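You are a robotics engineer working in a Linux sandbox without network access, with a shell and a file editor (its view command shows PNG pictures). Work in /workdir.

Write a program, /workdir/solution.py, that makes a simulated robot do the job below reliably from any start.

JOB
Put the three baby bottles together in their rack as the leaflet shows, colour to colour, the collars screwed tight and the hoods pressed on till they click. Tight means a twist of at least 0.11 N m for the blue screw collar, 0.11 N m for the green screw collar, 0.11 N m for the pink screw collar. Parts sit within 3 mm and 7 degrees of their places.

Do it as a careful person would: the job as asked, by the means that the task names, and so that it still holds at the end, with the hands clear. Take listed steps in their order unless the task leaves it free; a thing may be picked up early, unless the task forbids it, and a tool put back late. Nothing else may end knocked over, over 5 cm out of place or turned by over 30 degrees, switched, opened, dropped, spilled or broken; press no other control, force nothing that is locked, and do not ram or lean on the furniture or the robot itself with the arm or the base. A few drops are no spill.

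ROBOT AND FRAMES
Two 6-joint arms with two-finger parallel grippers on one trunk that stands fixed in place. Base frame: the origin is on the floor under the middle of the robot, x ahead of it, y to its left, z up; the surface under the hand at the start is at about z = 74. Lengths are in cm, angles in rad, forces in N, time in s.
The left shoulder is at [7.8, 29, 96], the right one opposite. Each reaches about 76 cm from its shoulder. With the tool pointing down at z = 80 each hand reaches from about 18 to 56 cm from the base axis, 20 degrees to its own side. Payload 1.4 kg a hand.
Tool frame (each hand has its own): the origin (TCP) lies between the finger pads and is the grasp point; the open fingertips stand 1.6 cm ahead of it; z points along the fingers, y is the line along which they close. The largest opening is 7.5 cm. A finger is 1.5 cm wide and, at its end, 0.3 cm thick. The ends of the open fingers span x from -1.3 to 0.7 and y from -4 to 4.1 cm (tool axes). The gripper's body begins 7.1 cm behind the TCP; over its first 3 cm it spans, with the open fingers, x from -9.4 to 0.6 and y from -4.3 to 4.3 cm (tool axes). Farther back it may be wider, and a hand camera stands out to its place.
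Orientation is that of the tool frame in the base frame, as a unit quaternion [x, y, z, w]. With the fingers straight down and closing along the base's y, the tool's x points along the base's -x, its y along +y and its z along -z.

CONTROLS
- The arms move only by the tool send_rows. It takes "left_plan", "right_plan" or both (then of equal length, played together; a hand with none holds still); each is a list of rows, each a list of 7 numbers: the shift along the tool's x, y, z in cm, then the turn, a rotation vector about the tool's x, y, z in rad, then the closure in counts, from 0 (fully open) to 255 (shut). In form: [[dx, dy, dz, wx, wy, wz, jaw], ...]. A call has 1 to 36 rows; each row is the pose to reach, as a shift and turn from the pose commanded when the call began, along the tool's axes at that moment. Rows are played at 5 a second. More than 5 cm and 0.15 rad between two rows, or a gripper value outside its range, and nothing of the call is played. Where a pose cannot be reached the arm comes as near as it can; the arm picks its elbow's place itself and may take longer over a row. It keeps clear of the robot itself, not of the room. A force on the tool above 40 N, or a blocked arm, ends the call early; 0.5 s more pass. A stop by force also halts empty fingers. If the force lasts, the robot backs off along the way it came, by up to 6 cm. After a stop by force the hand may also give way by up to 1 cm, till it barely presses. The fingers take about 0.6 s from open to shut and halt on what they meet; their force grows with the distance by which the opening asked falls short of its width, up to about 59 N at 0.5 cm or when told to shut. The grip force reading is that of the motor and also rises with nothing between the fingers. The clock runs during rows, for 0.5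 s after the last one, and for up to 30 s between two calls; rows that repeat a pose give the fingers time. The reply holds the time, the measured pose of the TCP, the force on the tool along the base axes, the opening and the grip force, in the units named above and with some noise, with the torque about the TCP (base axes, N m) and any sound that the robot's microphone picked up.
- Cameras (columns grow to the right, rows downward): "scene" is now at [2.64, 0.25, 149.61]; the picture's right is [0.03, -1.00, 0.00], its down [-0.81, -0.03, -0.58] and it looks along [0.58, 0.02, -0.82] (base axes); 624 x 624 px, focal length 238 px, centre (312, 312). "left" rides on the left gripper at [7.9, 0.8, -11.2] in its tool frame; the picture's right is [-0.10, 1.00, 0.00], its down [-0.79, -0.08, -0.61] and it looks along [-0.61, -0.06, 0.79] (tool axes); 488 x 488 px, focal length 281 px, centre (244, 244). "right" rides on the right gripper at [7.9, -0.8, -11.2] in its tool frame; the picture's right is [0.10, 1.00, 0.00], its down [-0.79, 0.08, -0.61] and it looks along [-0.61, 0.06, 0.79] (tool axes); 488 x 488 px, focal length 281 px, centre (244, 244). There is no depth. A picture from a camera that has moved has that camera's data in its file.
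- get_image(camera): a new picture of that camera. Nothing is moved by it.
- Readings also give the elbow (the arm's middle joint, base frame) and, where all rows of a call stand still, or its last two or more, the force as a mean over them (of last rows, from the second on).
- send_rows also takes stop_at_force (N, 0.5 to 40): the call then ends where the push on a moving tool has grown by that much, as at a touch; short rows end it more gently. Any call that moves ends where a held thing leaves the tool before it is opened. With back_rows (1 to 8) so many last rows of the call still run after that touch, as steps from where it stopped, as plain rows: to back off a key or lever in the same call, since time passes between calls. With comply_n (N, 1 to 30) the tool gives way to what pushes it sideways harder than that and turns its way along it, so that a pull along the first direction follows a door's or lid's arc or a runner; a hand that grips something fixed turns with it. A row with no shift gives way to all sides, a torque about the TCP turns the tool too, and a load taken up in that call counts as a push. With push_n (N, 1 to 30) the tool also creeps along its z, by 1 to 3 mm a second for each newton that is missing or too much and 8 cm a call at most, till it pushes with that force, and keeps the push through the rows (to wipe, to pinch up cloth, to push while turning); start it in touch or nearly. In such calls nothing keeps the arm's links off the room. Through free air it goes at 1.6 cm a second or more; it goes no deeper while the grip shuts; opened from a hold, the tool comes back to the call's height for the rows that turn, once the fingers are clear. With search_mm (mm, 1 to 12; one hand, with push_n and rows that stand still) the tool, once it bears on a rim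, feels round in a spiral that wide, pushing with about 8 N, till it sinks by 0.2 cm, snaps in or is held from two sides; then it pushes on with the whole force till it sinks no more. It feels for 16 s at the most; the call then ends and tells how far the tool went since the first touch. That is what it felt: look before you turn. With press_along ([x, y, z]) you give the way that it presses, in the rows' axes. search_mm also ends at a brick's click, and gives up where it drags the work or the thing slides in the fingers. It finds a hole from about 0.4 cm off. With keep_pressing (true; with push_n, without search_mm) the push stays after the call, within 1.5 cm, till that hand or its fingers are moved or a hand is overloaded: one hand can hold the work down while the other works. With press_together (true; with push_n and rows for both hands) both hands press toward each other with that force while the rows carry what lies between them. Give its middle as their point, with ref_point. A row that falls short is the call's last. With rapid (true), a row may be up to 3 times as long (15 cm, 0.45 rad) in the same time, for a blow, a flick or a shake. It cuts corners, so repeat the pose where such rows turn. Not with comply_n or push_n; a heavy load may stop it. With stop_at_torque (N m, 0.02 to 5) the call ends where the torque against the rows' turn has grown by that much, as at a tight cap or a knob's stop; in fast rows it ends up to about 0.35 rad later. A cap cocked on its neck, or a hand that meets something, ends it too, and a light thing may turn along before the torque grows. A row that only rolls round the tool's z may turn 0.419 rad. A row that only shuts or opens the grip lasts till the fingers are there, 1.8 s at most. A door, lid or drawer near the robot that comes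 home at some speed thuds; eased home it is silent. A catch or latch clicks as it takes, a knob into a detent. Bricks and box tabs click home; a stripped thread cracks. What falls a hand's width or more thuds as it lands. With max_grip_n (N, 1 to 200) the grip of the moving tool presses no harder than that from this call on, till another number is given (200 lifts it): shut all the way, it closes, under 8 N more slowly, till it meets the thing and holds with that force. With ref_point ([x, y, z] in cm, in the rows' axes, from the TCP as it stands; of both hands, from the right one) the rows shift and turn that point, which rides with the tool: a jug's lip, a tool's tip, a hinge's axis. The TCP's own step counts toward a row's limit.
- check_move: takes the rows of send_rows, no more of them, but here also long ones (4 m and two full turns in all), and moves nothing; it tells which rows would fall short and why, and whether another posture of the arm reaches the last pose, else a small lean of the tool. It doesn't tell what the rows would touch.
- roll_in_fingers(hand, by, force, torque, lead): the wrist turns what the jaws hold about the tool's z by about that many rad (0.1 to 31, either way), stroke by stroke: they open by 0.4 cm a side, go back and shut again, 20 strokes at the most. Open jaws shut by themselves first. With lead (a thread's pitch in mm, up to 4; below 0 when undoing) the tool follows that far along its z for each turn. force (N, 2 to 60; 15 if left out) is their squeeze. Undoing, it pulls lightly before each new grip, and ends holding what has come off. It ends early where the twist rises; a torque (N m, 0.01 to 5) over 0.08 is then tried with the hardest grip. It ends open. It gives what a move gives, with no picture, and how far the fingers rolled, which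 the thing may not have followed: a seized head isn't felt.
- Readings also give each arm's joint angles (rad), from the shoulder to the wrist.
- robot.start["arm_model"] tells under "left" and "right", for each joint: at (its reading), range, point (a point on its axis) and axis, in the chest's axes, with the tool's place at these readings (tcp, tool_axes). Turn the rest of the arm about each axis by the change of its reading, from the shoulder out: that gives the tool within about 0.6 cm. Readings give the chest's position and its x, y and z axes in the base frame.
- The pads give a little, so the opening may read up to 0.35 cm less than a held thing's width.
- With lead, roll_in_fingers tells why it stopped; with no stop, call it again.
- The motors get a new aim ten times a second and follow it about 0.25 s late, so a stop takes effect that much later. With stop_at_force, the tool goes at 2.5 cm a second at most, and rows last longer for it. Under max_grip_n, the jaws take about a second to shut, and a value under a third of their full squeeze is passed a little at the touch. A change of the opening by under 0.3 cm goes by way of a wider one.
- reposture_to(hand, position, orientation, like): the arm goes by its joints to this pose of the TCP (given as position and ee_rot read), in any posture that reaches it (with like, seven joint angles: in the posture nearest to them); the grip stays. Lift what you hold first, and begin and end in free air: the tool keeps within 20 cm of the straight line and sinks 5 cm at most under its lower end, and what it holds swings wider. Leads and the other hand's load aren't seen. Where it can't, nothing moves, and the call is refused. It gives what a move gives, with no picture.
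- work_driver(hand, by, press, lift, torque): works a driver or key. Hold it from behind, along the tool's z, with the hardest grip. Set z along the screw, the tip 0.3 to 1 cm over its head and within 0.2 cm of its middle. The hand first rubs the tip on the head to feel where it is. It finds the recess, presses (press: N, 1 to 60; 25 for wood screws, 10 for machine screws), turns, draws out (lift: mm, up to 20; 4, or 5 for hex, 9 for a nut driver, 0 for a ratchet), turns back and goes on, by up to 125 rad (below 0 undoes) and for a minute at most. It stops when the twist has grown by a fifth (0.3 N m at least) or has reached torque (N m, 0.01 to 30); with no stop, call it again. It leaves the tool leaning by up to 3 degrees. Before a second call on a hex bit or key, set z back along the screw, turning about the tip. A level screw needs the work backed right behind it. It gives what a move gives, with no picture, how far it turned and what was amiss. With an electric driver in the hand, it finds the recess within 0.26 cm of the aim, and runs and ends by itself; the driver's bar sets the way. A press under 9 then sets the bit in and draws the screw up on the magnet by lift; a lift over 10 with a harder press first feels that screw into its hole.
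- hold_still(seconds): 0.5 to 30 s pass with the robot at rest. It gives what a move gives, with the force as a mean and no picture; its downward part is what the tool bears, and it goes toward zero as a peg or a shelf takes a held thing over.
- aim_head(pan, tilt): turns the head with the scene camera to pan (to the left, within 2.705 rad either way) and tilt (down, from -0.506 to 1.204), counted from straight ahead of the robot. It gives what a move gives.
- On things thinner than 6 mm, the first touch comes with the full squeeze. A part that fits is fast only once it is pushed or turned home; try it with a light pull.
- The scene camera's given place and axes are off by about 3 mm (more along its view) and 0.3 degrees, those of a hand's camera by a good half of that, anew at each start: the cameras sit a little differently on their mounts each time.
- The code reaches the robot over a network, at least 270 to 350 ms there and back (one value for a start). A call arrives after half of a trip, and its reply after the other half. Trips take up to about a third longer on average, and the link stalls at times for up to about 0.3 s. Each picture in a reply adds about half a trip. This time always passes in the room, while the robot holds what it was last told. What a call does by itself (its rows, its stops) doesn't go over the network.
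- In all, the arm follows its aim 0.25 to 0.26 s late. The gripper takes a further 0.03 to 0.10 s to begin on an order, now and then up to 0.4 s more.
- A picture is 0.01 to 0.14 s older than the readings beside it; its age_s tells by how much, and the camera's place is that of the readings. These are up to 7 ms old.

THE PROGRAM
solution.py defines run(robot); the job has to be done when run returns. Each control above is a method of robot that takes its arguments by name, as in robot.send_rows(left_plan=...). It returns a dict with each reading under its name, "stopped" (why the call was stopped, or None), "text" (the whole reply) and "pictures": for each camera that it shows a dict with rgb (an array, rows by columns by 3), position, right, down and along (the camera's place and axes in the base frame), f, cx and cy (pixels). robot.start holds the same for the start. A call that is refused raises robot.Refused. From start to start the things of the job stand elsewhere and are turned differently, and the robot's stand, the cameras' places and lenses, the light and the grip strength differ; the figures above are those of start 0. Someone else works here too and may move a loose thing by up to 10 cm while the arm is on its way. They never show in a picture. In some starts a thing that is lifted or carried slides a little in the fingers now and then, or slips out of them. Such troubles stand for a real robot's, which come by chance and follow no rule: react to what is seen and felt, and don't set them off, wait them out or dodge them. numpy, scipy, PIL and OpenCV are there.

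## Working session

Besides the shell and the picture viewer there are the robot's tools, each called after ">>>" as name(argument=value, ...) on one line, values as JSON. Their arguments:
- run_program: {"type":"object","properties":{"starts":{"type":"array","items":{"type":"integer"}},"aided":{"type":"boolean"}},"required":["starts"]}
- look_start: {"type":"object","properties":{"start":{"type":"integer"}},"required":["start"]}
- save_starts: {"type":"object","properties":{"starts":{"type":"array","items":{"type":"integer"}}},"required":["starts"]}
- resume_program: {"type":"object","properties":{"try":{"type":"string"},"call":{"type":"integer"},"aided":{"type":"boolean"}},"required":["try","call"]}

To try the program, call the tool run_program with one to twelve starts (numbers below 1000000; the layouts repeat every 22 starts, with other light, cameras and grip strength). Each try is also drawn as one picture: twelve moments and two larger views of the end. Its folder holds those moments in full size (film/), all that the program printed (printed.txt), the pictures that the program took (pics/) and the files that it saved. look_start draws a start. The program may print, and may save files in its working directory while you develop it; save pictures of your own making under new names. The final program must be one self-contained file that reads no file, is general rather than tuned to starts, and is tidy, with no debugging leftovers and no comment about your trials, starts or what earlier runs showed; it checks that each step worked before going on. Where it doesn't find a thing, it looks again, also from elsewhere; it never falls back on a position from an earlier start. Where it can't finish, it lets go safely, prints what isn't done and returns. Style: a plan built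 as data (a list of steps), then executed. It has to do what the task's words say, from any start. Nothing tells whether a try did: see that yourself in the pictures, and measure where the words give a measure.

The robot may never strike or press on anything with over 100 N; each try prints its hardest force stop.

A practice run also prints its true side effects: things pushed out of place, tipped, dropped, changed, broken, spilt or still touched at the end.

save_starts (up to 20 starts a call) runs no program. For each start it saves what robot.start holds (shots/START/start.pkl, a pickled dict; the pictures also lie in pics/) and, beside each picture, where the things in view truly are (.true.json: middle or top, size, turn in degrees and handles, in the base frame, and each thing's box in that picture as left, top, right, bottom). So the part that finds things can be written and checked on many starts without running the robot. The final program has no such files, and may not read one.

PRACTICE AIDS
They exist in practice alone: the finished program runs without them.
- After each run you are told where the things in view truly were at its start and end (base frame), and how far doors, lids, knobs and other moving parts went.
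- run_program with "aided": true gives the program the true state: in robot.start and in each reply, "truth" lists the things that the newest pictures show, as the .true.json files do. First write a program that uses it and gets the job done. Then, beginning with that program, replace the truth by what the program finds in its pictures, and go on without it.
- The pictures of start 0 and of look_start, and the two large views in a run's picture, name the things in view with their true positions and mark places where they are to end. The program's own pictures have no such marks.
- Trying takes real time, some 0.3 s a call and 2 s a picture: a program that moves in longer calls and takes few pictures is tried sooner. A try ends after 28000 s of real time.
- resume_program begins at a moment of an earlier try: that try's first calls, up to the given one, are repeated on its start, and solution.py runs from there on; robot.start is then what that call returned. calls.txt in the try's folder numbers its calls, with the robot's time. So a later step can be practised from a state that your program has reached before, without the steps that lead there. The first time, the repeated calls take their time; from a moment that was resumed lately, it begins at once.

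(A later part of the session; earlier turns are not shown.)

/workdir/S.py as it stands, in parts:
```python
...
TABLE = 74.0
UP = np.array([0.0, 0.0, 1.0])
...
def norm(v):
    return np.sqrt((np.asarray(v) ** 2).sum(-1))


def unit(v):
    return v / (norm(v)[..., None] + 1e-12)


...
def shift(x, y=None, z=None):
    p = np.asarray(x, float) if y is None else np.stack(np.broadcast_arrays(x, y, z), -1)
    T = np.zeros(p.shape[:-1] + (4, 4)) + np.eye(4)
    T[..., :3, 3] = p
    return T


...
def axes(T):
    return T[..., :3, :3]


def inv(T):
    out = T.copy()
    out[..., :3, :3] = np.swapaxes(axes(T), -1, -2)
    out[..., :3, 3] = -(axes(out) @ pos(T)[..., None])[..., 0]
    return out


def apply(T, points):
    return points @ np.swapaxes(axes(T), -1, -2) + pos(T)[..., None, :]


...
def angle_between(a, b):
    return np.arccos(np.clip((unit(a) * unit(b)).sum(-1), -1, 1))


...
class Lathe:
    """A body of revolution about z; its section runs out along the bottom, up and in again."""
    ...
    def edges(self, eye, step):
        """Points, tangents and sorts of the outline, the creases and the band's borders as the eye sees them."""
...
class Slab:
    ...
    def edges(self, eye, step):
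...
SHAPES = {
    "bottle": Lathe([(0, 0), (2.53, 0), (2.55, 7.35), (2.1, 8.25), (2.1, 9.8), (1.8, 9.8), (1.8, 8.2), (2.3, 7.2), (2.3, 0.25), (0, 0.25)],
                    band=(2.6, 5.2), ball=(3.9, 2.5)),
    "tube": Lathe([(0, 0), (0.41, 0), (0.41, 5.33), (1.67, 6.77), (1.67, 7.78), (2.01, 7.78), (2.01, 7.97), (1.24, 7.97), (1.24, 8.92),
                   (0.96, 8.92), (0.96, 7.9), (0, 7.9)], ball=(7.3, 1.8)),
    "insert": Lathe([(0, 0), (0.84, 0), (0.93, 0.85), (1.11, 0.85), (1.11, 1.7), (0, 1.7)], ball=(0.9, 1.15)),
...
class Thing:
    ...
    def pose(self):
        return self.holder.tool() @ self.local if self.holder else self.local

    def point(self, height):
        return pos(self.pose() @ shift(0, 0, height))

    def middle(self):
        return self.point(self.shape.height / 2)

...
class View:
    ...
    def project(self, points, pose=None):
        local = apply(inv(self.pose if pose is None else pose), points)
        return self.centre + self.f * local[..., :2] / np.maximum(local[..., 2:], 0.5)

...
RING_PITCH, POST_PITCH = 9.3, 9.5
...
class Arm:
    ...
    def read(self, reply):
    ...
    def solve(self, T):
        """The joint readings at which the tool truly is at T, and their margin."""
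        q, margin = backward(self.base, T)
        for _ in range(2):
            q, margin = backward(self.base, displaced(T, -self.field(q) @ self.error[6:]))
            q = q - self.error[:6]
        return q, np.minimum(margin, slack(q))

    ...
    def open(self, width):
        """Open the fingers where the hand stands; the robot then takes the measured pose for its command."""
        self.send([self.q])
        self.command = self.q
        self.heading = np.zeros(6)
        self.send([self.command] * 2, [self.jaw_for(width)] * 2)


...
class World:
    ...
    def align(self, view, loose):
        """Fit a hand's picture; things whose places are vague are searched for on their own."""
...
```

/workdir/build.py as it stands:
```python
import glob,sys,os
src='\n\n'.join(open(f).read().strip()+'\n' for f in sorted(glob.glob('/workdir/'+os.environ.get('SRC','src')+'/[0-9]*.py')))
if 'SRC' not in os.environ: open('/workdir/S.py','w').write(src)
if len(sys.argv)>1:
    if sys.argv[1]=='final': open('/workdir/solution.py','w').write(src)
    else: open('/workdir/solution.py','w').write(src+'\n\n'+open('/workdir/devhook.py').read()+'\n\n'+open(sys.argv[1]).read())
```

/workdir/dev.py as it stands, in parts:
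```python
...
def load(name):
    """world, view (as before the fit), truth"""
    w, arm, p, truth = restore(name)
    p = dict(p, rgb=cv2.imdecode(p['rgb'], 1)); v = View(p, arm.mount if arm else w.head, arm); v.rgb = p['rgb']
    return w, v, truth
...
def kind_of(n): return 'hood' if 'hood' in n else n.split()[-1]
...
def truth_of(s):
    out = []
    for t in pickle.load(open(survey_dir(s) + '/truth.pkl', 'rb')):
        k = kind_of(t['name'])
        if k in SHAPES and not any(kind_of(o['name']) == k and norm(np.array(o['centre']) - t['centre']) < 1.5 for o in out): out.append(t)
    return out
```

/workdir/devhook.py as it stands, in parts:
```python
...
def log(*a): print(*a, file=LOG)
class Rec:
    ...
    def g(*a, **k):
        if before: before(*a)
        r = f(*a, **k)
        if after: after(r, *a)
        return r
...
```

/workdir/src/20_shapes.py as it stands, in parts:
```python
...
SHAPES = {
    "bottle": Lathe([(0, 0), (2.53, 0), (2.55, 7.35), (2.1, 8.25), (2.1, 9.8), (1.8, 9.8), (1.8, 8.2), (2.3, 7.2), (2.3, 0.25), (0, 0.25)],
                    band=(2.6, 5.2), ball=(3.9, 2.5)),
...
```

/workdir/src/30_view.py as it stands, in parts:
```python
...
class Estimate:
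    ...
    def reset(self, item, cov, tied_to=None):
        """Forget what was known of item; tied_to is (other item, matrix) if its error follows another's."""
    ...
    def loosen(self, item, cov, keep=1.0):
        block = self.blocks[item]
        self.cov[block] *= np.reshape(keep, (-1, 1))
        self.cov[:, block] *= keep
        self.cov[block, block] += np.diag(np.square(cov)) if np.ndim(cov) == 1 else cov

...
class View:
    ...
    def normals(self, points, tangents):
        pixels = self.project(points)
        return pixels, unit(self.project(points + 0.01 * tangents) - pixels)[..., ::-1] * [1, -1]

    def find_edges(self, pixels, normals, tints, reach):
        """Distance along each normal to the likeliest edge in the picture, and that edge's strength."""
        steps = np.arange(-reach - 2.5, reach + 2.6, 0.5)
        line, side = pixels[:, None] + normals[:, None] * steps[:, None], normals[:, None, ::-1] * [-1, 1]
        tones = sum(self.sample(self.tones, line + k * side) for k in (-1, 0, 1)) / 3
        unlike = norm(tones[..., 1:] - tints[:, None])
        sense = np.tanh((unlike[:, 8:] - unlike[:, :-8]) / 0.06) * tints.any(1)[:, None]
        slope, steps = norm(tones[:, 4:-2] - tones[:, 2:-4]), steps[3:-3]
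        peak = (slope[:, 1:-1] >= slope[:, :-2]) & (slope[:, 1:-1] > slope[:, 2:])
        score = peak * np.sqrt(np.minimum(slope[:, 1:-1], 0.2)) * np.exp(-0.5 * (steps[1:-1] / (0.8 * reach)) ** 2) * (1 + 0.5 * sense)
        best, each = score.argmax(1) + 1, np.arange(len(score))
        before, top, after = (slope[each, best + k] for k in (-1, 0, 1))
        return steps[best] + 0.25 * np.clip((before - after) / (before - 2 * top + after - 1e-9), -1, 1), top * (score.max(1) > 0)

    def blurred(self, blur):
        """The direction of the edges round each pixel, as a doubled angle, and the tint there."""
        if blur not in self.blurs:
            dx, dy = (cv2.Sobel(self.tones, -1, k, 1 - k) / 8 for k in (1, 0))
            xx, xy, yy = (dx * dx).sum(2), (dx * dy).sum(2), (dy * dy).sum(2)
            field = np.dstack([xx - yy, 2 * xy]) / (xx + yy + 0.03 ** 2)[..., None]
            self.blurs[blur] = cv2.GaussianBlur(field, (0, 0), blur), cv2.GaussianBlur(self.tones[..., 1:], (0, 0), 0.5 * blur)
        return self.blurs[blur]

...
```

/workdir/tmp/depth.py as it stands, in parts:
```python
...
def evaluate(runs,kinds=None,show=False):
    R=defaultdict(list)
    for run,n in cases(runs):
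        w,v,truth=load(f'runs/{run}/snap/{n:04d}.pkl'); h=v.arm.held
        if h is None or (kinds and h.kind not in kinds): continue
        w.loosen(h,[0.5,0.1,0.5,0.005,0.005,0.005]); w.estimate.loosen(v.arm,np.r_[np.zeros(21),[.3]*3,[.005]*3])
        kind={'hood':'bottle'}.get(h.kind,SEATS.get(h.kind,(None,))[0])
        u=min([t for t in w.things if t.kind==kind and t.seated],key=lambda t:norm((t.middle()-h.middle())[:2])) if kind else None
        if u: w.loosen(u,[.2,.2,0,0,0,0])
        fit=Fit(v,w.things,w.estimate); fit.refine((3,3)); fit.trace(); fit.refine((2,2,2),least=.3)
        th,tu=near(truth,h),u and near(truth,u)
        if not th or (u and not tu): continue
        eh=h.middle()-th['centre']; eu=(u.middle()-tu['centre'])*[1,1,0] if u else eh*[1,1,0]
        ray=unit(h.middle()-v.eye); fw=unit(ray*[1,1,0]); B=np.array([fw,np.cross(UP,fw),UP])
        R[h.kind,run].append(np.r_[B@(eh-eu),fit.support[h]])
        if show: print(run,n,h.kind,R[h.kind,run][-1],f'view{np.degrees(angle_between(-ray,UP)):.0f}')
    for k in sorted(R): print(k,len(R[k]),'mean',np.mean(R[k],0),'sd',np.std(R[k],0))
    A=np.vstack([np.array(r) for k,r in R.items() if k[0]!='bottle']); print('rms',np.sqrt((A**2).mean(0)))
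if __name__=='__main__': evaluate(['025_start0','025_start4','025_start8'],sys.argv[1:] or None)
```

View /workdir/tmp/m.png

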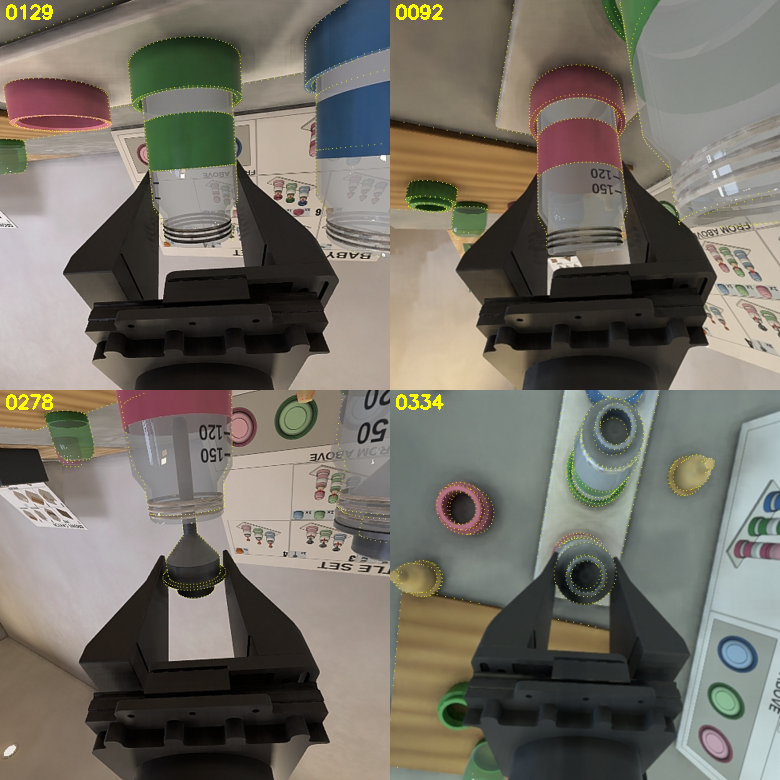

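```bash
cd /workdir && cp -r src src_v2 && python3 - <<'EOF'
import re
p='src/30_view.py'; s=open(p).read()
old=s[s.index("        slope, steps = norm(tones[:, 4:-2]"):s.index("    def blurred")]
new='''        slope = norm(tones[:, 2:] - tones[:, :-2]) + 1e-6
        left, inner, right = slope[:, 2:-4], slope[:, 3:-3], slope[:, 4:-2]
        score = ((inner >= left) & (inner > right)) * np.sqrt(np.minimum(inner, 0.2)) * np.exp(-0.5 * (steps[4:-4] / (0.8 * reach)) ** 2) * (1 + 0.5 * sense)
        best, each = score.argmax(1) + 3, np.arange(len(score))
        # Tones are logarithms, which pulls an edge toward its dark side; its place is taken from plain brightness.
        before, top, after = ((np.log(slope) + tones[:, 1:-1, 0])[each, best + k] for k in (-2, 0, 2))
        offset = np.clip(0.5 * (after - before) / np.maximum(2 * top - before - after, 0.15), -0.8, 0.8)
        return steps[best + 1] + offset, slope[each, best] * (score.max(1) > 0)

'''
s=s.replace(old,new); open(p,'w').write(s)
EOF
python3 build.py && python3 tmp/depth.py
cat > tmp/cal.py <<'EOF'
"""shape calibration: cal.py part nparts -> tmp/calN.pkl"""
from dev import *
import dev, S, json
NAMES=list(SHAPES)+['RING']
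def shape_of(n): return SHAPES[n] if n in SHAPES else getattr(S,n)
def layout():
    idx={}; k=0
    for n in NAMES:
        m=2*(len(shape_of(n).section)-1)+(2 if n=='bottle' else 0); idx[n]=k; k+=m
    return idx,k+1
def rows_for(shape,name,local,idx,N):
    """d(point)/d(theta) as weights on radial and z"""
    r,z=np.hypot(local[:,0],local[:,1]),local[:,2]; P=np.c_[r,z]; a,run=shape.section[:-1],shape.runs
    t=np.clip(((P[:,None]-a)*run).sum(2)/(run**2).sum(1),0,1); d=norm(a+t[...,None]*run-P[:,None]); i=d.argmin(1); e=np.arange(len(P)); t=t[e,i]
    W=np.zeros((len(P),2,N)); n=len(a)
    for j,wt in ((i,1-t),((i+1)%n,t)):
        W[e,0,idx[name]+2*j]+=wt; W[e,1,idx[name]+2*j+1]+=wt
    if shape.band:
        for b in (0,1):
            m=(abs(z-shape.band[b])<1e-6)&(abs(r-shape.radius-.01)<1e-6); W[m,1]=0; W[m,1,idx[name]+2*n+b]=1
    return W
def one(f,idx,N):
    w,v,truth=load(f)
    if not v.arm or not truth: return
    h=v.arm.held
    if h: w.loosen(h,[.15,.1,.15,.01,.02,.01])
    for t in w.things:
        if t.kind in SHAPES and not t.holder:
            if t.pose()[2,2]>.85 and any(kind_of(c['name'])==t.kind and norm(t.middle()-c['centre'])<1.3 and c['tilt']<1 for c in truth):
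                c=min(truth,key=lambda c:norm(t.middle()-c['centre'])+9*(kind_of(c['name'])!=t.kind)); t.local=shift(*t.middle()[:2],c['centre'][2]-t.shape.height/2)
                w.estimate.reset(t,[.15,.15,.02,.001,.001,.001])
    w.estimate.loosen(v.arm,np.r_[np.zeros(21),[.2]*3,[.005]*3])
    fit=w.align(v,[])
    blocks=[]
    for t in fit.things:
        if t.kind=='rack': c=[c for c in truth if 'rack' in c['name']]; prior=None
        elif t.kind in SHAPES: c=[c for c in truth if kind_of(c['name'])==t.kind and norm(t.middle()-c['centre'])<1.3]
        else: continue
        if not c or fit.count[t]<25 or fit.support[t]<.35: continue
        c=c[0]; pose=t.pose(); mid=t.middle(); tilt=np.degrees(angle_between(pose[:3,2],UP))
        if t.kind=='rack': mean=np.r_[(c['centre']-mid)[:2],TABLE-pose[2,3],0,0,0]; sd=[.04,.04,.01,.0005,.0005,.005]
        elif abs(tilt-c['tilt'])>5: continue
        elif c['tilt']<1: mean=np.r_[c['centre']-mid,np.cross(pose[:3,2],UP)]; sd=[.04,.04,.04,.008 if t.holder else .003,.008 if t.holder else .003,.001]
        else: mean=np.r_[c['centre']-mid,0,0,0]; sd=[.04,.04,.04,.05,.05,.05]
        pts,tan,tints=fit.edges(t); loc=fit.outlines[t][0]
        px,nr=v.normals(pts,tan); miss,st=v.find_edges(px,nr,tints,REACH)
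        pull=np.c_[nr*v.f,-(nr*(px-v.centre)).sum(1)]@axes(v.pose).T/((pts-v.eye)@v.pose[:3,2])[:,None]
        if t.kind=='rack':
            k=np.clip(np.round(loc[:,1]/RING_PITCH),-1,1); loc=loc-np.outer(k,[0,RING_PITCH,0]); ring=(np.hypot(loc[:,0],loc[:,1])<3.2)
            W=rows_for(S.RING,'RING',loc,idx,N)*ring[:,None,None]
        else: W=rows_for(t.shape,t.kind,loc,idx,N)
        pl=pull@axes(pose); Jt=(pl*unit(loc*[1,1,0])).sum(1)[:,None]*W[:,0]+pl[:,2:]*W[:,1]; Jt[:,-1]=tints.any(1)
        wt=(st>.025)/(1+(miss/(.35*REACH))**2)**2*min(1,60/len(miss))/.6**2
        blocks.append((Jt,np.c_[pull,np.cross(pts-mid,pull)],-np.c_[pull,np.cross(pts-v.eye,pull)],miss,wt,mean,np.array(sd),t.kind))
    if len(blocks)<3: return
    n=6+6*len(blocks); H=np.zeros((N+n,N+n)); g=np.zeros(N+n)
    for k,(Jt,Jp,Jc,miss,wt,mean,sd,_) in enumerate(blocks):
        J=np.zeros((len(miss),N+n)); J[:,:N]=Jt; J[:,N:N+6]=Jc; b=slice(N+6+6*k,N+12+6*k); J[:,b]=Jp
        H+=J.T@(J*wt[:,None]); g+=J.T@(wt*miss); H[b,b]+=np.diag(sd**-2.); g[b]+=mean/sd**2
    K=np.linalg.solve(H[N:,N:]+1e-6*np.eye(n),np.c_[H[N:,:N],g[N:]])
    return H[:N,:N]-H[:N,N:]@K[:,:N], g[:N]-H[:N,N:]@K[:,N], [(t.kind,fit.support[t]) for t in fit.things if t.kind in SHAPES and fit.count[t]>60]
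def set_shapes(J):
    for n,(sec,band) in J.items():
        old=shape_of(n); new=Lathe([tuple(p) for p in sec],band and tuple(band),old.ball)
        old.__dict__.update(new.__dict__)
REACH=4
if __name__=='__main__':
    if os.path.exists('tmp/shapes_cal.json'): set_shapes(json.load(open('tmp/shapes_cal.json')))
    part,step=int(sys.argv[1]),int(sys.argv[2]); REACH=float(sys.argv[3]); idx,N=layout()
    files=sorted(sum([glob.glob(f'runs/{r}/snap/*.pkl') for r in sys.argv[4:]],[]))[part::step]
    out=[r for f in files if (r:=one(f,idx,N))]
    pickle.dump(out,open(f'tmp/cal{part%2}.pkl','wb')); print(len(out),'of',len(files))
EOF
cat > tmp/cal2.py <<'EOF'
from cal import *
base={n:(shape_of(n).section[:-1].copy(),shape_of(n).band) for n in NAMES}
if os.path.exists('tmp/shapes_cal.json'): set_shapes(json.load(open('tmp/shapes_cal.json')))
idx,N=layout(); R=pickle.load(open('tmp/cal0.pkl','rb'))+pickle.load(open('tmp/cal1.pkl','rb'))
H=sum(r[0] for r in R)/8; g=sum(r[1] for r in R)/8
P=np.eye(N)/.08**2; P[-1,-1]=1
for n in NAMES:
    s=shape_of(n).section[:-1]; m=len(s)
    for i in range(m):
        if s[i,0]==0: P[idx[n]+2*i,idx[n]+2*i]=1e8
        for c in (0,1):
            j=(i+1)%m
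            if abs(s[i,c]-s[j,c])<1e-6 and s[i,0]+s[j,0]>0:
                e=np.zeros(N); e[idx[n]+2*i+c]=1; e[idx[n]+2*j+c]=-1; P+=np.outer(e,e)*1e7
d=np.linalg.solve(H+P,g); sd=np.sqrt(np.diag(np.linalg.inv(H+P))); out={}
print('edge bias px',d[-1].round(3),sd[-1].round(3))
for n in NAMES:
    sh=shape_of(n); s=sh.section[:-1]; m=len(s); new=np.round(s+d[idx[n]:idx[n]+2*m].reshape(m,2),3); e=sd[idx[n]:idx[n]+2*m].reshape(m,2)
    band=sh.band and list(np.round(sh.band+d[idx[n]+2*m:idx[n]+2*m+2],3))
    out[n]=(new.tolist(),band)
    print(n,'support %.2f'%np.mean([s_ for r in R for k,s_ in r[2] if k==n] or [0]),band or '',' '.join(f"({a:.2f}{'?' if x>.035 else ''},{b:.2f}{'?' if y>.035 else ''})" for (a,b),(x,y) in zip(new,e)))
json.dump(out,open('tmp/shapes_cal.json','w'))
EOF
rm -f tmp/shapes_cal.json; cd /workdir; export OMP_NUM_THREADS=1; R="025_start0 025_start4 025_start8"; time (python3 tmp/cal.py 0 6 5 $R & python3 tmp/cal.py 3 6 5 $R; wait); python3 tmp/cal2.py
```

```text
('bottle', '025_start0') 7 mean [ 0.    0.   -0.19  0.54] sd [0.   0.   0.22 0.06]
('bottle', '025_start4') 10 mean [0.   0.   0.08 0.59] sd [0.   0.   0.24 0.13]
('bottle', '025_start8') 12 mean [ 0.    0.   -0.02  0.58] sd [0.   0.   0.32 0.14]
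('collar', '025_start0') 9 mean [-0.35 -0.07  0.07  0.85] sd [0.22 0.13 0.08 0.07]
('collar', '025_start4') 4 mean [-0.11 -0.03 -0.05  0.8 ] sd [0.05 0.04 0.06 0.11]
('collar', '025_start8') 6 mean [-0.06 -0.12  0.06  0.77] sd [0.23 0.21 0.1  0.18]
('hood', '025_start0') 4 mean [-0.17  0.07  0.04  0.93] sd [0.36 0.06 0.08 0.08]
('hood', '025_start4') 2 mean [-0.26 -0.13  0.09  0.95] sd [0.04 0.11 0.11 0.03]
('hood', '025_start8') 3 mean [-0.11  0.06  0.07  0.99] sd [0.04 0.2  0.12 0.01]
('insert', '025_start0') 6 mean [-0.05 -0.02 -0.01  0.86] sd [0.13 0.24 0.16 0.13]
('insert', '025_start4') 4 mean [ 0.   -0.03  0.02  0.84] sd [0.07 0.03 0.06 0.12]
('insert', '025_start8') 10 mean [ 0.08  0.08 -0.11  0.86] sd [0.14 0.09 0.14 0.05]
('teat', '025_start0') 8 mean [ 0.06 -0.06 -0.01  0.83] sd [0.12 0.16 0.09 0.03]
('teat', '025_start4') 12 mean [0.08 0.07 0.   0.83] sd [0.08 0.08 0.12 0.09]
('teat', '025_start8') 5 mean [-0.03  0.03  0.1   0.79] sd [0.14 0.09 0.13 0.11]
('tube', '025_start0') 6 mean [ 0.15 -0.06  0.45  0.94] sd [0.23 0.09 0.19 0.02]
('tube', '025_start4') 12 mean [0.11 0.03 0.08 0.8 ] sd [0.18 0.13 0.15 0.1 ]
('tube', '025_start8') 6 mean [0.17 0.03 0.11 0.79] sd [0.19 0.13 0.31 0.09]
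rms [0.23 0.15 0.19 0.85]
148 of 192
145 of 191
edge bias px -0.021 0.022
bottle support 0.64 [np.float64(2.866), np.float64(5.433)] (-0.00,0.23) (2.55,0.23) (2.53,7.43) (2.06,8.29) (2.06,9.83) (1.77,9.83) (1.77,8.27?) (2.28?,7.21?) (2.28?,0.24?) (0.00,0.24?)
tube support 0.78  (-0.00,0.05?) (0.40,0.05?) (0.40,5.32) (1.64,6.75) (1.64,7.74) (2.01,7.74) (2.01,7.92) (1.22,7.92) (1.22,8.88) (0.97,8.88) (0.97,7.91) (0.00,7.91)
insert support 0.87  (0.00,-0.02) (0.84,-0.02) (0.94?,0.81) (1.10,0.81) (1.10,1.65) (-0.00,1.65)
teat support 0.86  (-0.00,-0.03) (2.02,-0.03) (2.02,0.27) (1.56,0.27) (1.56,2.19) (0.96?,2.96?) (0.56,3.45) (0.56,4.26) (0.45,4.58) (-0.00,4.65)
collar support 0.87  (2.19,-0.07) (2.51,-0.07) (2.54,1.81) (2.12,1.81) (2.12,2.48) (1.59,2.48) (1.59,1.61) (2.19,1.61)
hood support 0.85  (-0.00,-0.01) (2.48,-0.01) (2.45,1.37?) (2.42,3.02?) (2.18,4.11) (1.58,4.73) (0.00,4.80?)
RING support 0.00  (2.65?,0.80?) (3.08?,0.80?) (3.08?,2.80?) (2.82?,2.80?) (2.65?,2.50?)
real	0m58.383s
user	1m53.457s
sys	0m1.173s
```

```bash
cd /workdir && python3 - <<'EOF'
p='tmp/cal.py'; s=open(p).read()
s=s.replace("c=[c for c in truth if 'rack' in c['name']]; prior=None","c=[1]")
s=s.replace("mean=np.r_[(c['centre']-mid)[:2],TABLE-pose[2,3],0,0,0]; sd=[.04,.04,.01,.0005,.0005,.005]","mean=np.r_[0,0,TABLE-pose[2,3],0,0,0]; sd=[1,1,.01,.0005,.0005,.01]")
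s=s.replace("c['centre'][2]-t.shape.height/2)","c['centre'][2]-MID[t.kind])").replace("mid=t.middle(); tilt","mid=t.point(MID.get(t.kind,.4)); tilt").replace("REACH=4\n","REACH=4\nMID={k:s.height/2 for k,s in SHAPES.items()}\n")
open(p,'w').write(s)
EOF
export OMP_NUM_THREADS=1; R="025_start0 025_start4 025_start8"; for k in "1 4 4" "2 5 3"; do set -- $k; (python3 tmp/cal.py $1 6 $3 $R & python3 tmp/cal.py $2 6 $3 $R; wait); python3 tmp/cal2.py; done; python3 - <<'EOF'
from dev import *
for t in truth_of(0)+truth_of(7): print(t['name'],t['size'],t['centre'][2],t['tilt'],end='; ')
EOF
```

```text
161 of 192
165 of 191
edge bias px -0.054 0.019
bottle support 0.74 [np.float64(3.038), np.float64(5.622)] (-0.00,0.41) (2.57,0.41) (2.53,7.54) (2.05,8.38) (2.05,9.92) (1.77,9.92) (1.77,8.36?) (2.28,7.24?) (2.28,0.25?) (0.00,0.25?)
tube support 0.80  (-0.00,0.10?) (0.40,0.10?) (0.40,5.35) (1.64,6.77) (1.64,7.78) (2.02,7.78) (2.02,7.97) (1.22,7.97) (1.22,8.93) (0.97,8.93) (0.97,7.98) (0.00,7.98)
insert support 0.87  (-0.00,0.02) (0.84,0.02) (0.96?,0.87) (1.10,0.87) (1.10,1.70) (-0.00,1.70)
teat support 0.87  (-0.00,0.03) (2.03,0.03) (2.03,0.34) (1.57,0.34) (1.57,2.26) (1.03?,2.98?) (0.57,3.53) (0.57,4.34) (0.45,4.65) (0.00,4.72)
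collar support 0.90  (2.18,-0.00) (2.51,-0.00) (2.55,1.89) (2.12,1.89) (2.12,2.55) (1.60,2.55) (1.60,1.68) (2.18,1.68)
hood support 0.92  (-0.00,0.07) (2.49,0.07) (2.45,1.37?) (2.43,3.03?) (2.19,4.20) (1.59,4.82) (0.00,4.86?)
RING support 0.00  (2.65,0.76) (3.09,0.76) (3.09,2.80) (2.82,2.80) (2.65,2.53)
159 of 192
165 of 191
edge bias px -0.041 0.02
bottle support 0.76 [np.float64(3.123), np.float64(5.713)] (-0.00,0.48) (2.58,0.48) (2.53,7.59) (2.05,8.43) (2.05,9.96) (1.77,9.96) (1.77,8.38?) (2.26?,7.24?) (2.26?,0.30?) (-0.00,0.30?)
tube support 0.81  (-0.00,0.14?) (0.40,0.14?) (0.40,5.39) (1.64,6.81) (1.64,7.81) (2.02,7.81) (2.02,8.01) (1.22,8.01) (1.22,8.97) (0.97,8.97) (0.97,8.02) (0.00,8.02)
insert support 0.87  (-0.00,0.05) (0.83,0.05) (0.98?,0.91) (1.10,0.91) (1.10,1.73) (-0.00,1.73)
teat support 0.86  (-0.00,0.08) (2.03,0.08) (2.03,0.39) (1.57,0.39) (1.57,2.31) (1.11?,2.96?) (0.57,3.59) (0.57,4.39) (0.45,4.71) (0.00,4.77)
collar support 0.90  (2.19,0.06) (2.51,0.06) (2.55,1.95) (2.12,1.95) (2.12,2.60) (1.61,2.64) (1.61,1.73) (2.19,1.73)
hood support 0.93  (-0.00,0.12) (2.49,0.12) (2.44,1.39?) (2.44,3.07?) (2.20,4.25) (1.59,4.88) (0.00,4.88?)
RING support 0.00  (2.66,0.78) (3.10,0.78) (3.10,2.81) (2.82,2.81) (2.66,2.54)
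blue baby bottle [5.1, 5.1, 9.8] 78.9 0; vent tube [4.1, 4.1, 9.0] 76.1 78; vent insert [2.3, 2.3, 1.8] 75.7 0; bottle teat [4.1, 4.1, 4.7] 77.1 0; green baby bottle [5.1, 5.1, 9.8] 78.9 0; vent tube [4.1, 4.1, 9.0] 76.0 79; vent insert [2.3, 2.3, 1.8] 75.7 0; bottle teat [4.1, 4.1, 4.7] 77.1 0; pink baby bottle [5.1, 5.1, 9.8] 78.9 0; vent tube [4.1, 4.1, 9.0] 75.3 78; vent insert [2.3, 2.3, 1.8] 75.7 0; bottle teat [4.1, 4.1, 4.7] 76.3 0; blue screw collar [5.1, 5.1, 2.6] 75.3 0; blue teat hood [5.0, 5.0, 4.8] 77.2 0; green screw collar [5.1, 5.1, 2.6] 76.1 0; green teat hood [5.0, 5.0, 4.8] 77.2 0; blue baby bottle [5.1, 5.1, 9.8] 79.7 0; vent tube [4.1, 4.1, 9.0] 75.7 84; vent insert [2.3, 2.3, 1.8] 74.9 0; bottle teat [4.1, 4.1, 4.7] 76.3 0; green baby bottle [5.1, 5.1, 9.8] 76.5 90; vent tube [4.1, 4.1, 9.0] 75.7 72; vent insert [2.3, 2.3, 1.8] 74.9 180; bottle teat [4.1, 4.1, 4.7] 76.3 0; pink baby bottle [5.1, 5.1, 9.8] 79.7 0; vent tube [4.1, 4.1, 9.0] 75.3 78; vent insert [2.3, 2.3, 1.8] 75.7 0; bottle teat [4.1, 4.1, 4.7] 76.3 0; blue screw collar [5.1, 5.1, 2.6] 75.9 15; blue teat hood [5.0, 5.0, 4.8] 77.2 0; green screw collar [5.1, 5.1, 2.6] 75.3 0; green teat hood [5.0, 5.0, 4.8] 77.2 0; 
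```

```bash
cd /workdir && python3 - <<'EOF'
from dev import *
ims=[]
for run,n in (('025_start0',124),('025_start4',85),('025_start0',40),('025_start8',42)):
    fs=sorted(glob.glob(f'runs/{run}/snap/*.pkl')); f=min(fs,key=lambda f:abs(int(f[-8:-4])-n))
    w,v,truth=load(f); h=v.arm.held or min([t for t in w.things if t.kind=='bottle'],key=lambda t:norm(t.middle()-v.eye))
    px=v.project(apply(h.pose(),h.shape.rims)); lo=np.maximum(px.min(0)-25,0).astype(int); hi=(px.max(0)+25).astype(int)
    c=v.rgb[lo[1]:hi[1],lo[0]:hi[0],::-1][::-1,::-1]; s=640/c.shape[0]; ims.append(cv2.resize(c,(int(c.shape[1]*s),640),interpolation=cv2.INTER_CUBIC))
cv2.imwrite('tmp/m.png',np.hstack(ims))
EOF
```

```text
(no output)
```

View /workdir/tmp/m.png

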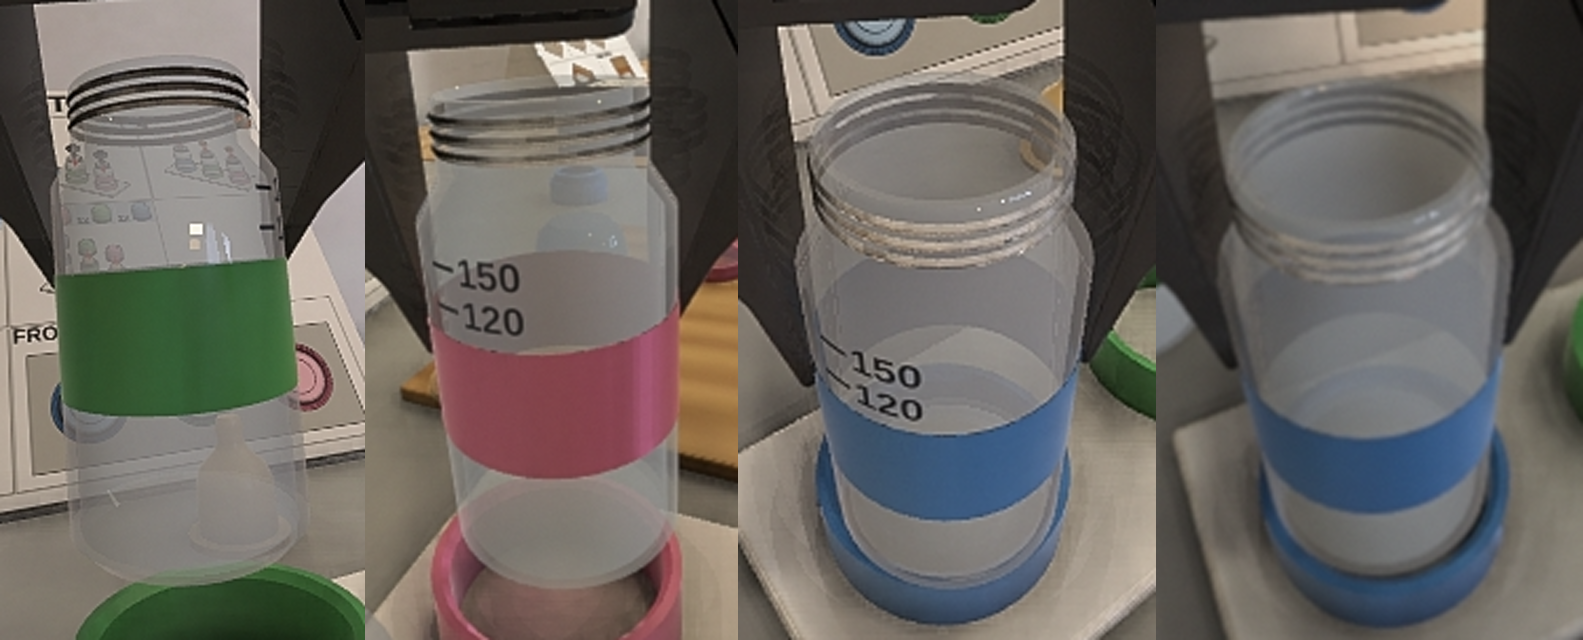

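```bash
cd /workdir && python3 - <<'EOF'
p='src/20_shapes.py'; s=open(p).read()
a=s.index('    "bottle": Lathe('); b=s.index('}\nRING')
s=s[:a]+'''    "bottle": Lathe([(0, 0), (2.3, 0), (2.56, 0.35), (2.54, 7.48), (2.05, 8.32), (2.05, 9.8), (1.77, 9.8), (1.77, 8.25), (2.28, 7.2), (2.28, 0.3),
                     (0, 0.3)], band=(3.0, 5.6), ball=(4.3, 2.5)),
    "tube": Lathe([(0, 0), (0.4, 0), (0.4, 5.32), (1.64, 6.75), (1.64, 7.76), (2.02, 7.76), (2.02, 7.96), (1.22, 7.96), (1.22, 8.92),
                   (0.97, 8.92), (0.97, 7.95), (0, 7.95)], ball=(7.3, 1.8)),
    "insert": Lathe([(0, 0), (0.83, 0), (0.95, 0.85), (1.1, 0.85), (1.1, 1.7), (0, 1.7)], ball=(0.9, 1.15)),
    "teat": Lathe([(0, 0), (2.03, 0), (2.03, 0.3), (1.57, 0.3), (1.57, 2.23), (1.05, 2.9), (0.57, 3.5), (0.57, 4.3), (0.45, 4.62), (0, 4.7)],
                  ball=(1.2, 2.0)),
    "collar": Lathe([(2.19, 0), (2.51, 0), (2.55, 1.88), (2.12, 1.88), (2.12, 2.55), (1.6, 2.55), (1.6, 1.68), (2.19, 1.68)], ball=(1.2, 2.55)),
    "hood": Lathe([(0, 0), (2.49, 0), (2.45, 1.35), (2.43, 3.0), (2.19, 4.17), (1.59, 4.78), (0, 4.8)], ball=(2.2, 2.8)),
'''+s[b:]
open(p,'w').write(s)
p='tmp/cal2.py'; s=open(p).read()
s=s.replace("        for c in (0,1):","        if s[i,1]==0: P[idx[n]+2*i+1,idx[n]+2*i+1]=1e8\n        for c in (0,1):"); open(p,'w').write(s)
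EOF
python3 build.py; rm tmp/shapes_cal.json
export OMP_NUM_THREADS=1; R="025_start0 025_start4 025_start8"; for k in "1 4 4" "0 3 3"; do set -- $k; (python3 tmp/cal.py $1 6 $3 $R & python3 tmp/cal.py $2 6 $3 $R; wait); python3 tmp/cal2.py; done
```

```text
162 of 192
166 of 191
edge bias px -0.058 0.019
bottle support 0.77 [np.float64(3.067), np.float64(5.659)] (-0.00,0.00) (2.23,0.00) (2.58,0.41) (2.54,7.53) (2.05,8.34) (2.05,9.81) (1.77,9.81) (1.77,8.28?) (2.27,7.21?) (2.27,0.30?) (-0.00,0.30?)
tube support 0.80  (-0.00,0.00) (0.40,0.00) (0.40,5.34) (1.64,6.77) (1.64,7.77) (2.03,7.77) (2.03,7.97) (1.22,7.97) (1.22,8.94) (0.97,8.94) (0.97,7.99) (0.00,7.99)
insert support 0.85  (-0.00,0.00) (0.82,0.00) (0.97,0.87) (1.10,0.87) (1.10,1.71) (0.00,1.71)
teat support 0.87  (-0.00,0.00) (2.03,0.00) (2.03,0.31) (1.57,0.31) (1.57,2.24) (1.09?,2.90?) (0.57,3.52) (0.57,4.32) (0.45,4.64) (0.00,4.72)
collar support 0.90  (2.19,0.00) (2.52,0.00) (2.56,1.89) (2.12,1.89) (2.12,2.56) (1.60,2.56) (1.60,1.69) (2.19,1.69)
hood support 0.93  (0.00,0.00) (2.49,0.00) (2.45,1.36?) (2.44,2.99?) (2.20,4.16) (1.59,4.78) (-0.00,4.80?)
RING support 0.00  (2.65,0.78) (3.09,0.78) (3.09,2.80) (2.82,2.80) (2.65,2.53)
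163 of 192
edge bias px -0.056 0.019
bottle support 0.77 [np.float64(3.121), np.float64(5.706)] (0.00,0.00) (2.18,0.00) (2.60,0.45) (2.54,7.57) (2.05,8.37) (2.05,9.83) (1.77,9.83) (1.77,8.31?) (2.30?,7.21?) (2.30?,0.31?) (0.00,0.31?)
tube support 0.81  (-0.00,0.00) (0.40,0.00) (0.40,5.36) (1.64,6.78) (1.64,7.78) (2.03,7.78) (2.03,7.99) (1.22,7.99) (1.22,8.95) (0.97,8.95) (0.97,8.02) (0.00,8.02)
insert support 0.87  (-0.00,0.00) (0.82,0.00) (1.00?,0.89) (1.11,0.89) (1.11,1.70) (0.00,1.70)
teat support 0.88  (-0.00,0.00) (2.03,0.00) (2.03,0.32) (1.57,0.32) (1.57,2.25) (1.15?,2.87?) (0.57,3.53) (0.57,4.33) (0.45,4.65) (0.00,4.72)
collar support 0.90  (2.19,0.00) (2.52,0.00) (2.56,1.90) (2.12,1.90) (2.12,2.56) (1.60,2.56) (1.60,1.69) (2.19,1.69)
hood support 0.93  (-0.00,0.00) (2.49,0.00) (2.45,1.37?) (2.44,2.97?) (2.20,4.16) (1.59,4.79) (-0.00,4.80?)
RING support 0.00  (2.65,0.75) (3.10,0.75) (3.11,2.80) (2.81,2.77) (2.65,2.54)Traceback (most recent call last):
  File "/workdir/tmp/cal.py", line 72, in <module>
    out=[r for f in files if (r:=one(f,idx,N))]
                                 ~~~^^^^^^^^^
  File "/workdir/tmp/cal.py", line 46, in one
    px,nr=v.normals(pts,tan); miss,st=v.find_edges(px,nr,tints,REACH)
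                                      ~~~~~~~~~~~~^^^^^^^^^^^^^^^^^^^
  File "/workdir/S.py", line 504, in find_edges
    tones = sum(self.sample(self.tones, line + k * side) for k in (-1, 0, 1)) / 3
            ~~~^^^^^^^^^^^^^^^^^^^^^^^^^^^^^^^^^^^^^^^^^^^^^^^^^^^^^^^^^^^^^^
  File "/workdir/S.py", line 504, in <genexpr>
    tones = sum(self.sample(self.tones, line + k * side) for k in (-1, 0, 1)) / 3
                ~~~~~~~~~~~^^^^^^^^^^^^^^^^^^^^^^^^^^^^^
  File "/workdir/S.py", line 483, in sample
    return cv2.remap(image, flat, None, cv2.INTER_LINEAR, borderMode=cv2.BORDER_REPLICATE).reshape(pixels.shape[:-1] + image.shape[2:])
           ~~~~~~~~~^^^^^^^^^^^^^^^^^^^^^^^^^^^^^^^^^^^^^^^^^^^^^^^^^^^^^^^^^^^^^^^^^^^^^^
cv2.error: OpenCV(4.12.0) /io/opencv/modules/imgproc/src/imgwarp.cpp:1703: error: (-215:Assertion failed) !_map1.empty() in function 'remap'
```

```bash
cd /workdir && python3 - <<'EOF'
p='src/20_shapes.py'; s=open(p).read()
s=s.replace("[(0, 0), (2.3, 0), (2.56, 0.35), (2.54, 7.48), (2.05, 8.32),","[(0, 0), (2.2, 0), (2.56, 0.42), (2.54, 7.55), (2.05, 8.35),").replace("band=(3.0, 5.6), ball=(4.3, 2.5)","band=(3.1, 5.7), ball=(4.4, 2.5)")
s=s.replace("(0.83, 0), (0.95, 0.85)","(0.82, 0), (0.97, 0.85)").replace("(1.05, 2.9)","(1.1, 2.88)")
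open(p,'w').write(s)
EOF
python3 build.py; sed -i 's/fit=Fit(v,w.things,w.estimate); fit.refine((3,3))/fit=Fit(v,w.things,w.estimate); fit.refine((5,4,3,3))/' tmp/depth.py; python3 tmp/depth.py; cat replay.py | head -40
```

```text
('bottle', '025_start0') 7 mean [ 0.    0.   -0.01  0.59] sd [0.   0.   0.23 0.16]
('bottle', '025_start4') 10 mean [0.   0.   0.12 0.69] sd [0.   0.   0.18 0.16]
('bottle', '025_start8') 12 mean [0.   0.   0.05 0.62] sd [0.   0.   0.28 0.14]
('collar', '025_start0') 9 mean [-0.36 -0.02  0.08  0.88] sd [0.27 0.12 0.05 0.05]
('collar', '025_start4') 4 mean [-0.07 -0.01 -0.02  0.88] sd [0.08 0.03 0.04 0.04]
('collar', '025_start8') 6 mean [-0.09 -0.11  0.07  0.84] sd [0.21 0.2  0.08 0.17]
('hood', '025_start0') 4 mean [-0.16  0.09  0.02  0.96] sd [0.22 0.05 0.04 0.04]
('hood', '025_start4') 2 mean [ 0.   -0.05  0.07  0.96] sd [0.06 0.   0.07 0.03]
('hood', '025_start8') 3 mean [-0.03  0.05  0.05  0.98] sd [0.04 0.1  0.08 0.01]
('insert', '025_start0') 6 mean [-0.16 -0.02  0.08  0.9 ] sd [0.19 0.24 0.1  0.05]
('insert', '025_start4') 4 mean [-0.06 -0.02  0.08  0.87] sd [0.13 0.03 0.1  0.06]
('insert', '025_start8') 10 mean [-0.    0.07 -0.05  0.88] sd [0.12 0.09 0.09 0.05]
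('teat', '025_start0') 8 mean [-0.02 -0.07 -0.01  0.91] sd [0.12 0.14 0.08 0.03]
('teat', '025_start4') 12 mean [ 0.07  0.04 -0.02  0.86] sd [0.08 0.07 0.07 0.09]
('teat', '025_start8') 5 mean [-0.05 -0.02  0.12  0.79] sd [0.19 0.04 0.12 0.18]
('tube', '025_start0') 6 mean [ 0.05 -0.06  0.4   0.95] sd [0.32 0.09 0.2  0.01]
('tube', '025_start4') 12 mean [ 0.08 -0.01  0.07  0.86] sd [0.2  0.06 0.13 0.09]
('tube', '025_start8') 6 mean [0.03 0.07 0.1  0.81] sd [0.26 0.11 0.25 0.06]
rms [0.23 0.12 0.16 0.88]
from dev import *
class Stub:
    def __init__(s):
        s.start={'text':''}
        for h,y in(('left',14),('right',-14)):s.start.update({h+'_position':[30,y,99],h+'_ee_rot':[0,1,0,0],h+'_grip_width':7.5,h+'_wrist_force':[0,0,0],h+'_wrist_torque':[0,0,0]})
    def get_image(s,camera):return {'pictures':{camera:s.pic}}
def feed(w,d):
    G=d['G'];w.robot.pic=dict(rgb=cv2.imdecode(d['png'],1),position=G[:3,3],right=G[:3,0],down=G[:3,1],along=G[:3,2],f=d['f'],cx=d['c'][0],cy=d['c'][1])
    if d['cam']=='scene':return None
    a=w.arms[d['cam']=='right'];a.q=d['q'];a.width=d['width'];return a
def draw(v,rgb,things,sc=2,arrows=False,hide=None):
    im=cv2.resize(np.ascontiguousarray(rgb[...,::-1]),None,fx=sc,fy=sc,interpolation=cv2.INTER_CUBIC)
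    for t in things:
        P,T,C=v.outline(t,things if hide is None else hide)
        if not len(P):continue
        px,n=v.normals(apply(t.pose(),P),T@axes(t.pose()).T)
        for p,k,c in zip((px+.5)*sc,n,C):
            if arrows and c.any():cv2.line(im,tuple(p.astype(int)),tuple((p+6*k).astype(int)),(0,0,255))
            a,b=p.astype(int);im[b:b+2,a:a+2]=(0,255,255) if c.any() else (255,255,0)
    return im
```

```bash
cd /workdir && diff -rq src src_v2; grep -n "band=(3.1" src/20_shapes.py | cut -c1-120; grep -n "plain brightness" src/30_view.py; cat tmp/none.py; grep -n "Refused\|stops so far\|commanded pose" runs/025_start*/log.txt | sed -E 's/.*!!//' | cut -c1-170 | sed -E 's/[0-9]+/N/g' | sort | uniq -c | sort -rn | head
```

```text
Files src/20_shapes.py and src_v2/20_shapes.py differ
Files src/30_view.py and src_v2/30_view.py differ
121:                     (0, 0.3)], band=(3.1, 5.7), ball=(4.4, 2.5)),
142:        # Tones are logarithms, which pulls an edge toward its dark side; its place is taken from plain brightness.

    320   stops so far: N
      8  stopped in row N (right hand): the arm was blocked (hand on something outside); the commanded pose is now the measured one stops so far: N stopped in row N (right hand):
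      7  stopped in row N (left hand): the arm was blocked (hand on something outside); the commanded pose is now the measured one stops so far: N stopped in row N (left hand): t
      6 runs/N_startN/log.txt:N:TROUBLE press hood pink the right arm was stopped: stopped in row N (right hand): the arm was blocked (hand on something outside); the comman
      4 runs/N_startN/log.txt:N:TROUBLE press hood blue the left arm was stopped: stopped in row N (left hand): the arm was blocked (hand on something outside); the commande
      3 runs/N_startN/log.txt:N:TROUBLE press hood green the left arm was stopped: stopped in row N (left hand): the arm was blocked (hand on something outside); the command
      2 runs/N_startN/log.txt:N:TROUBLE press hood green the right arm was stopped: stopped in row N (right hand): the arm was blocked (hand on something outside); the comma
      1 runs/N_startN/log.txt:N:TROUBLE seat teat green the left arm was stopped: stopped in row N (left hand): the held thing left the tool; the commanded pose is now the me
      1  stopped in row N (left hand): the held thing left the tool; the commanded pose is now the measured one stopped in row N (left hand): the held thing left the tool; the co
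      1   heard: snap stops so far: N
```

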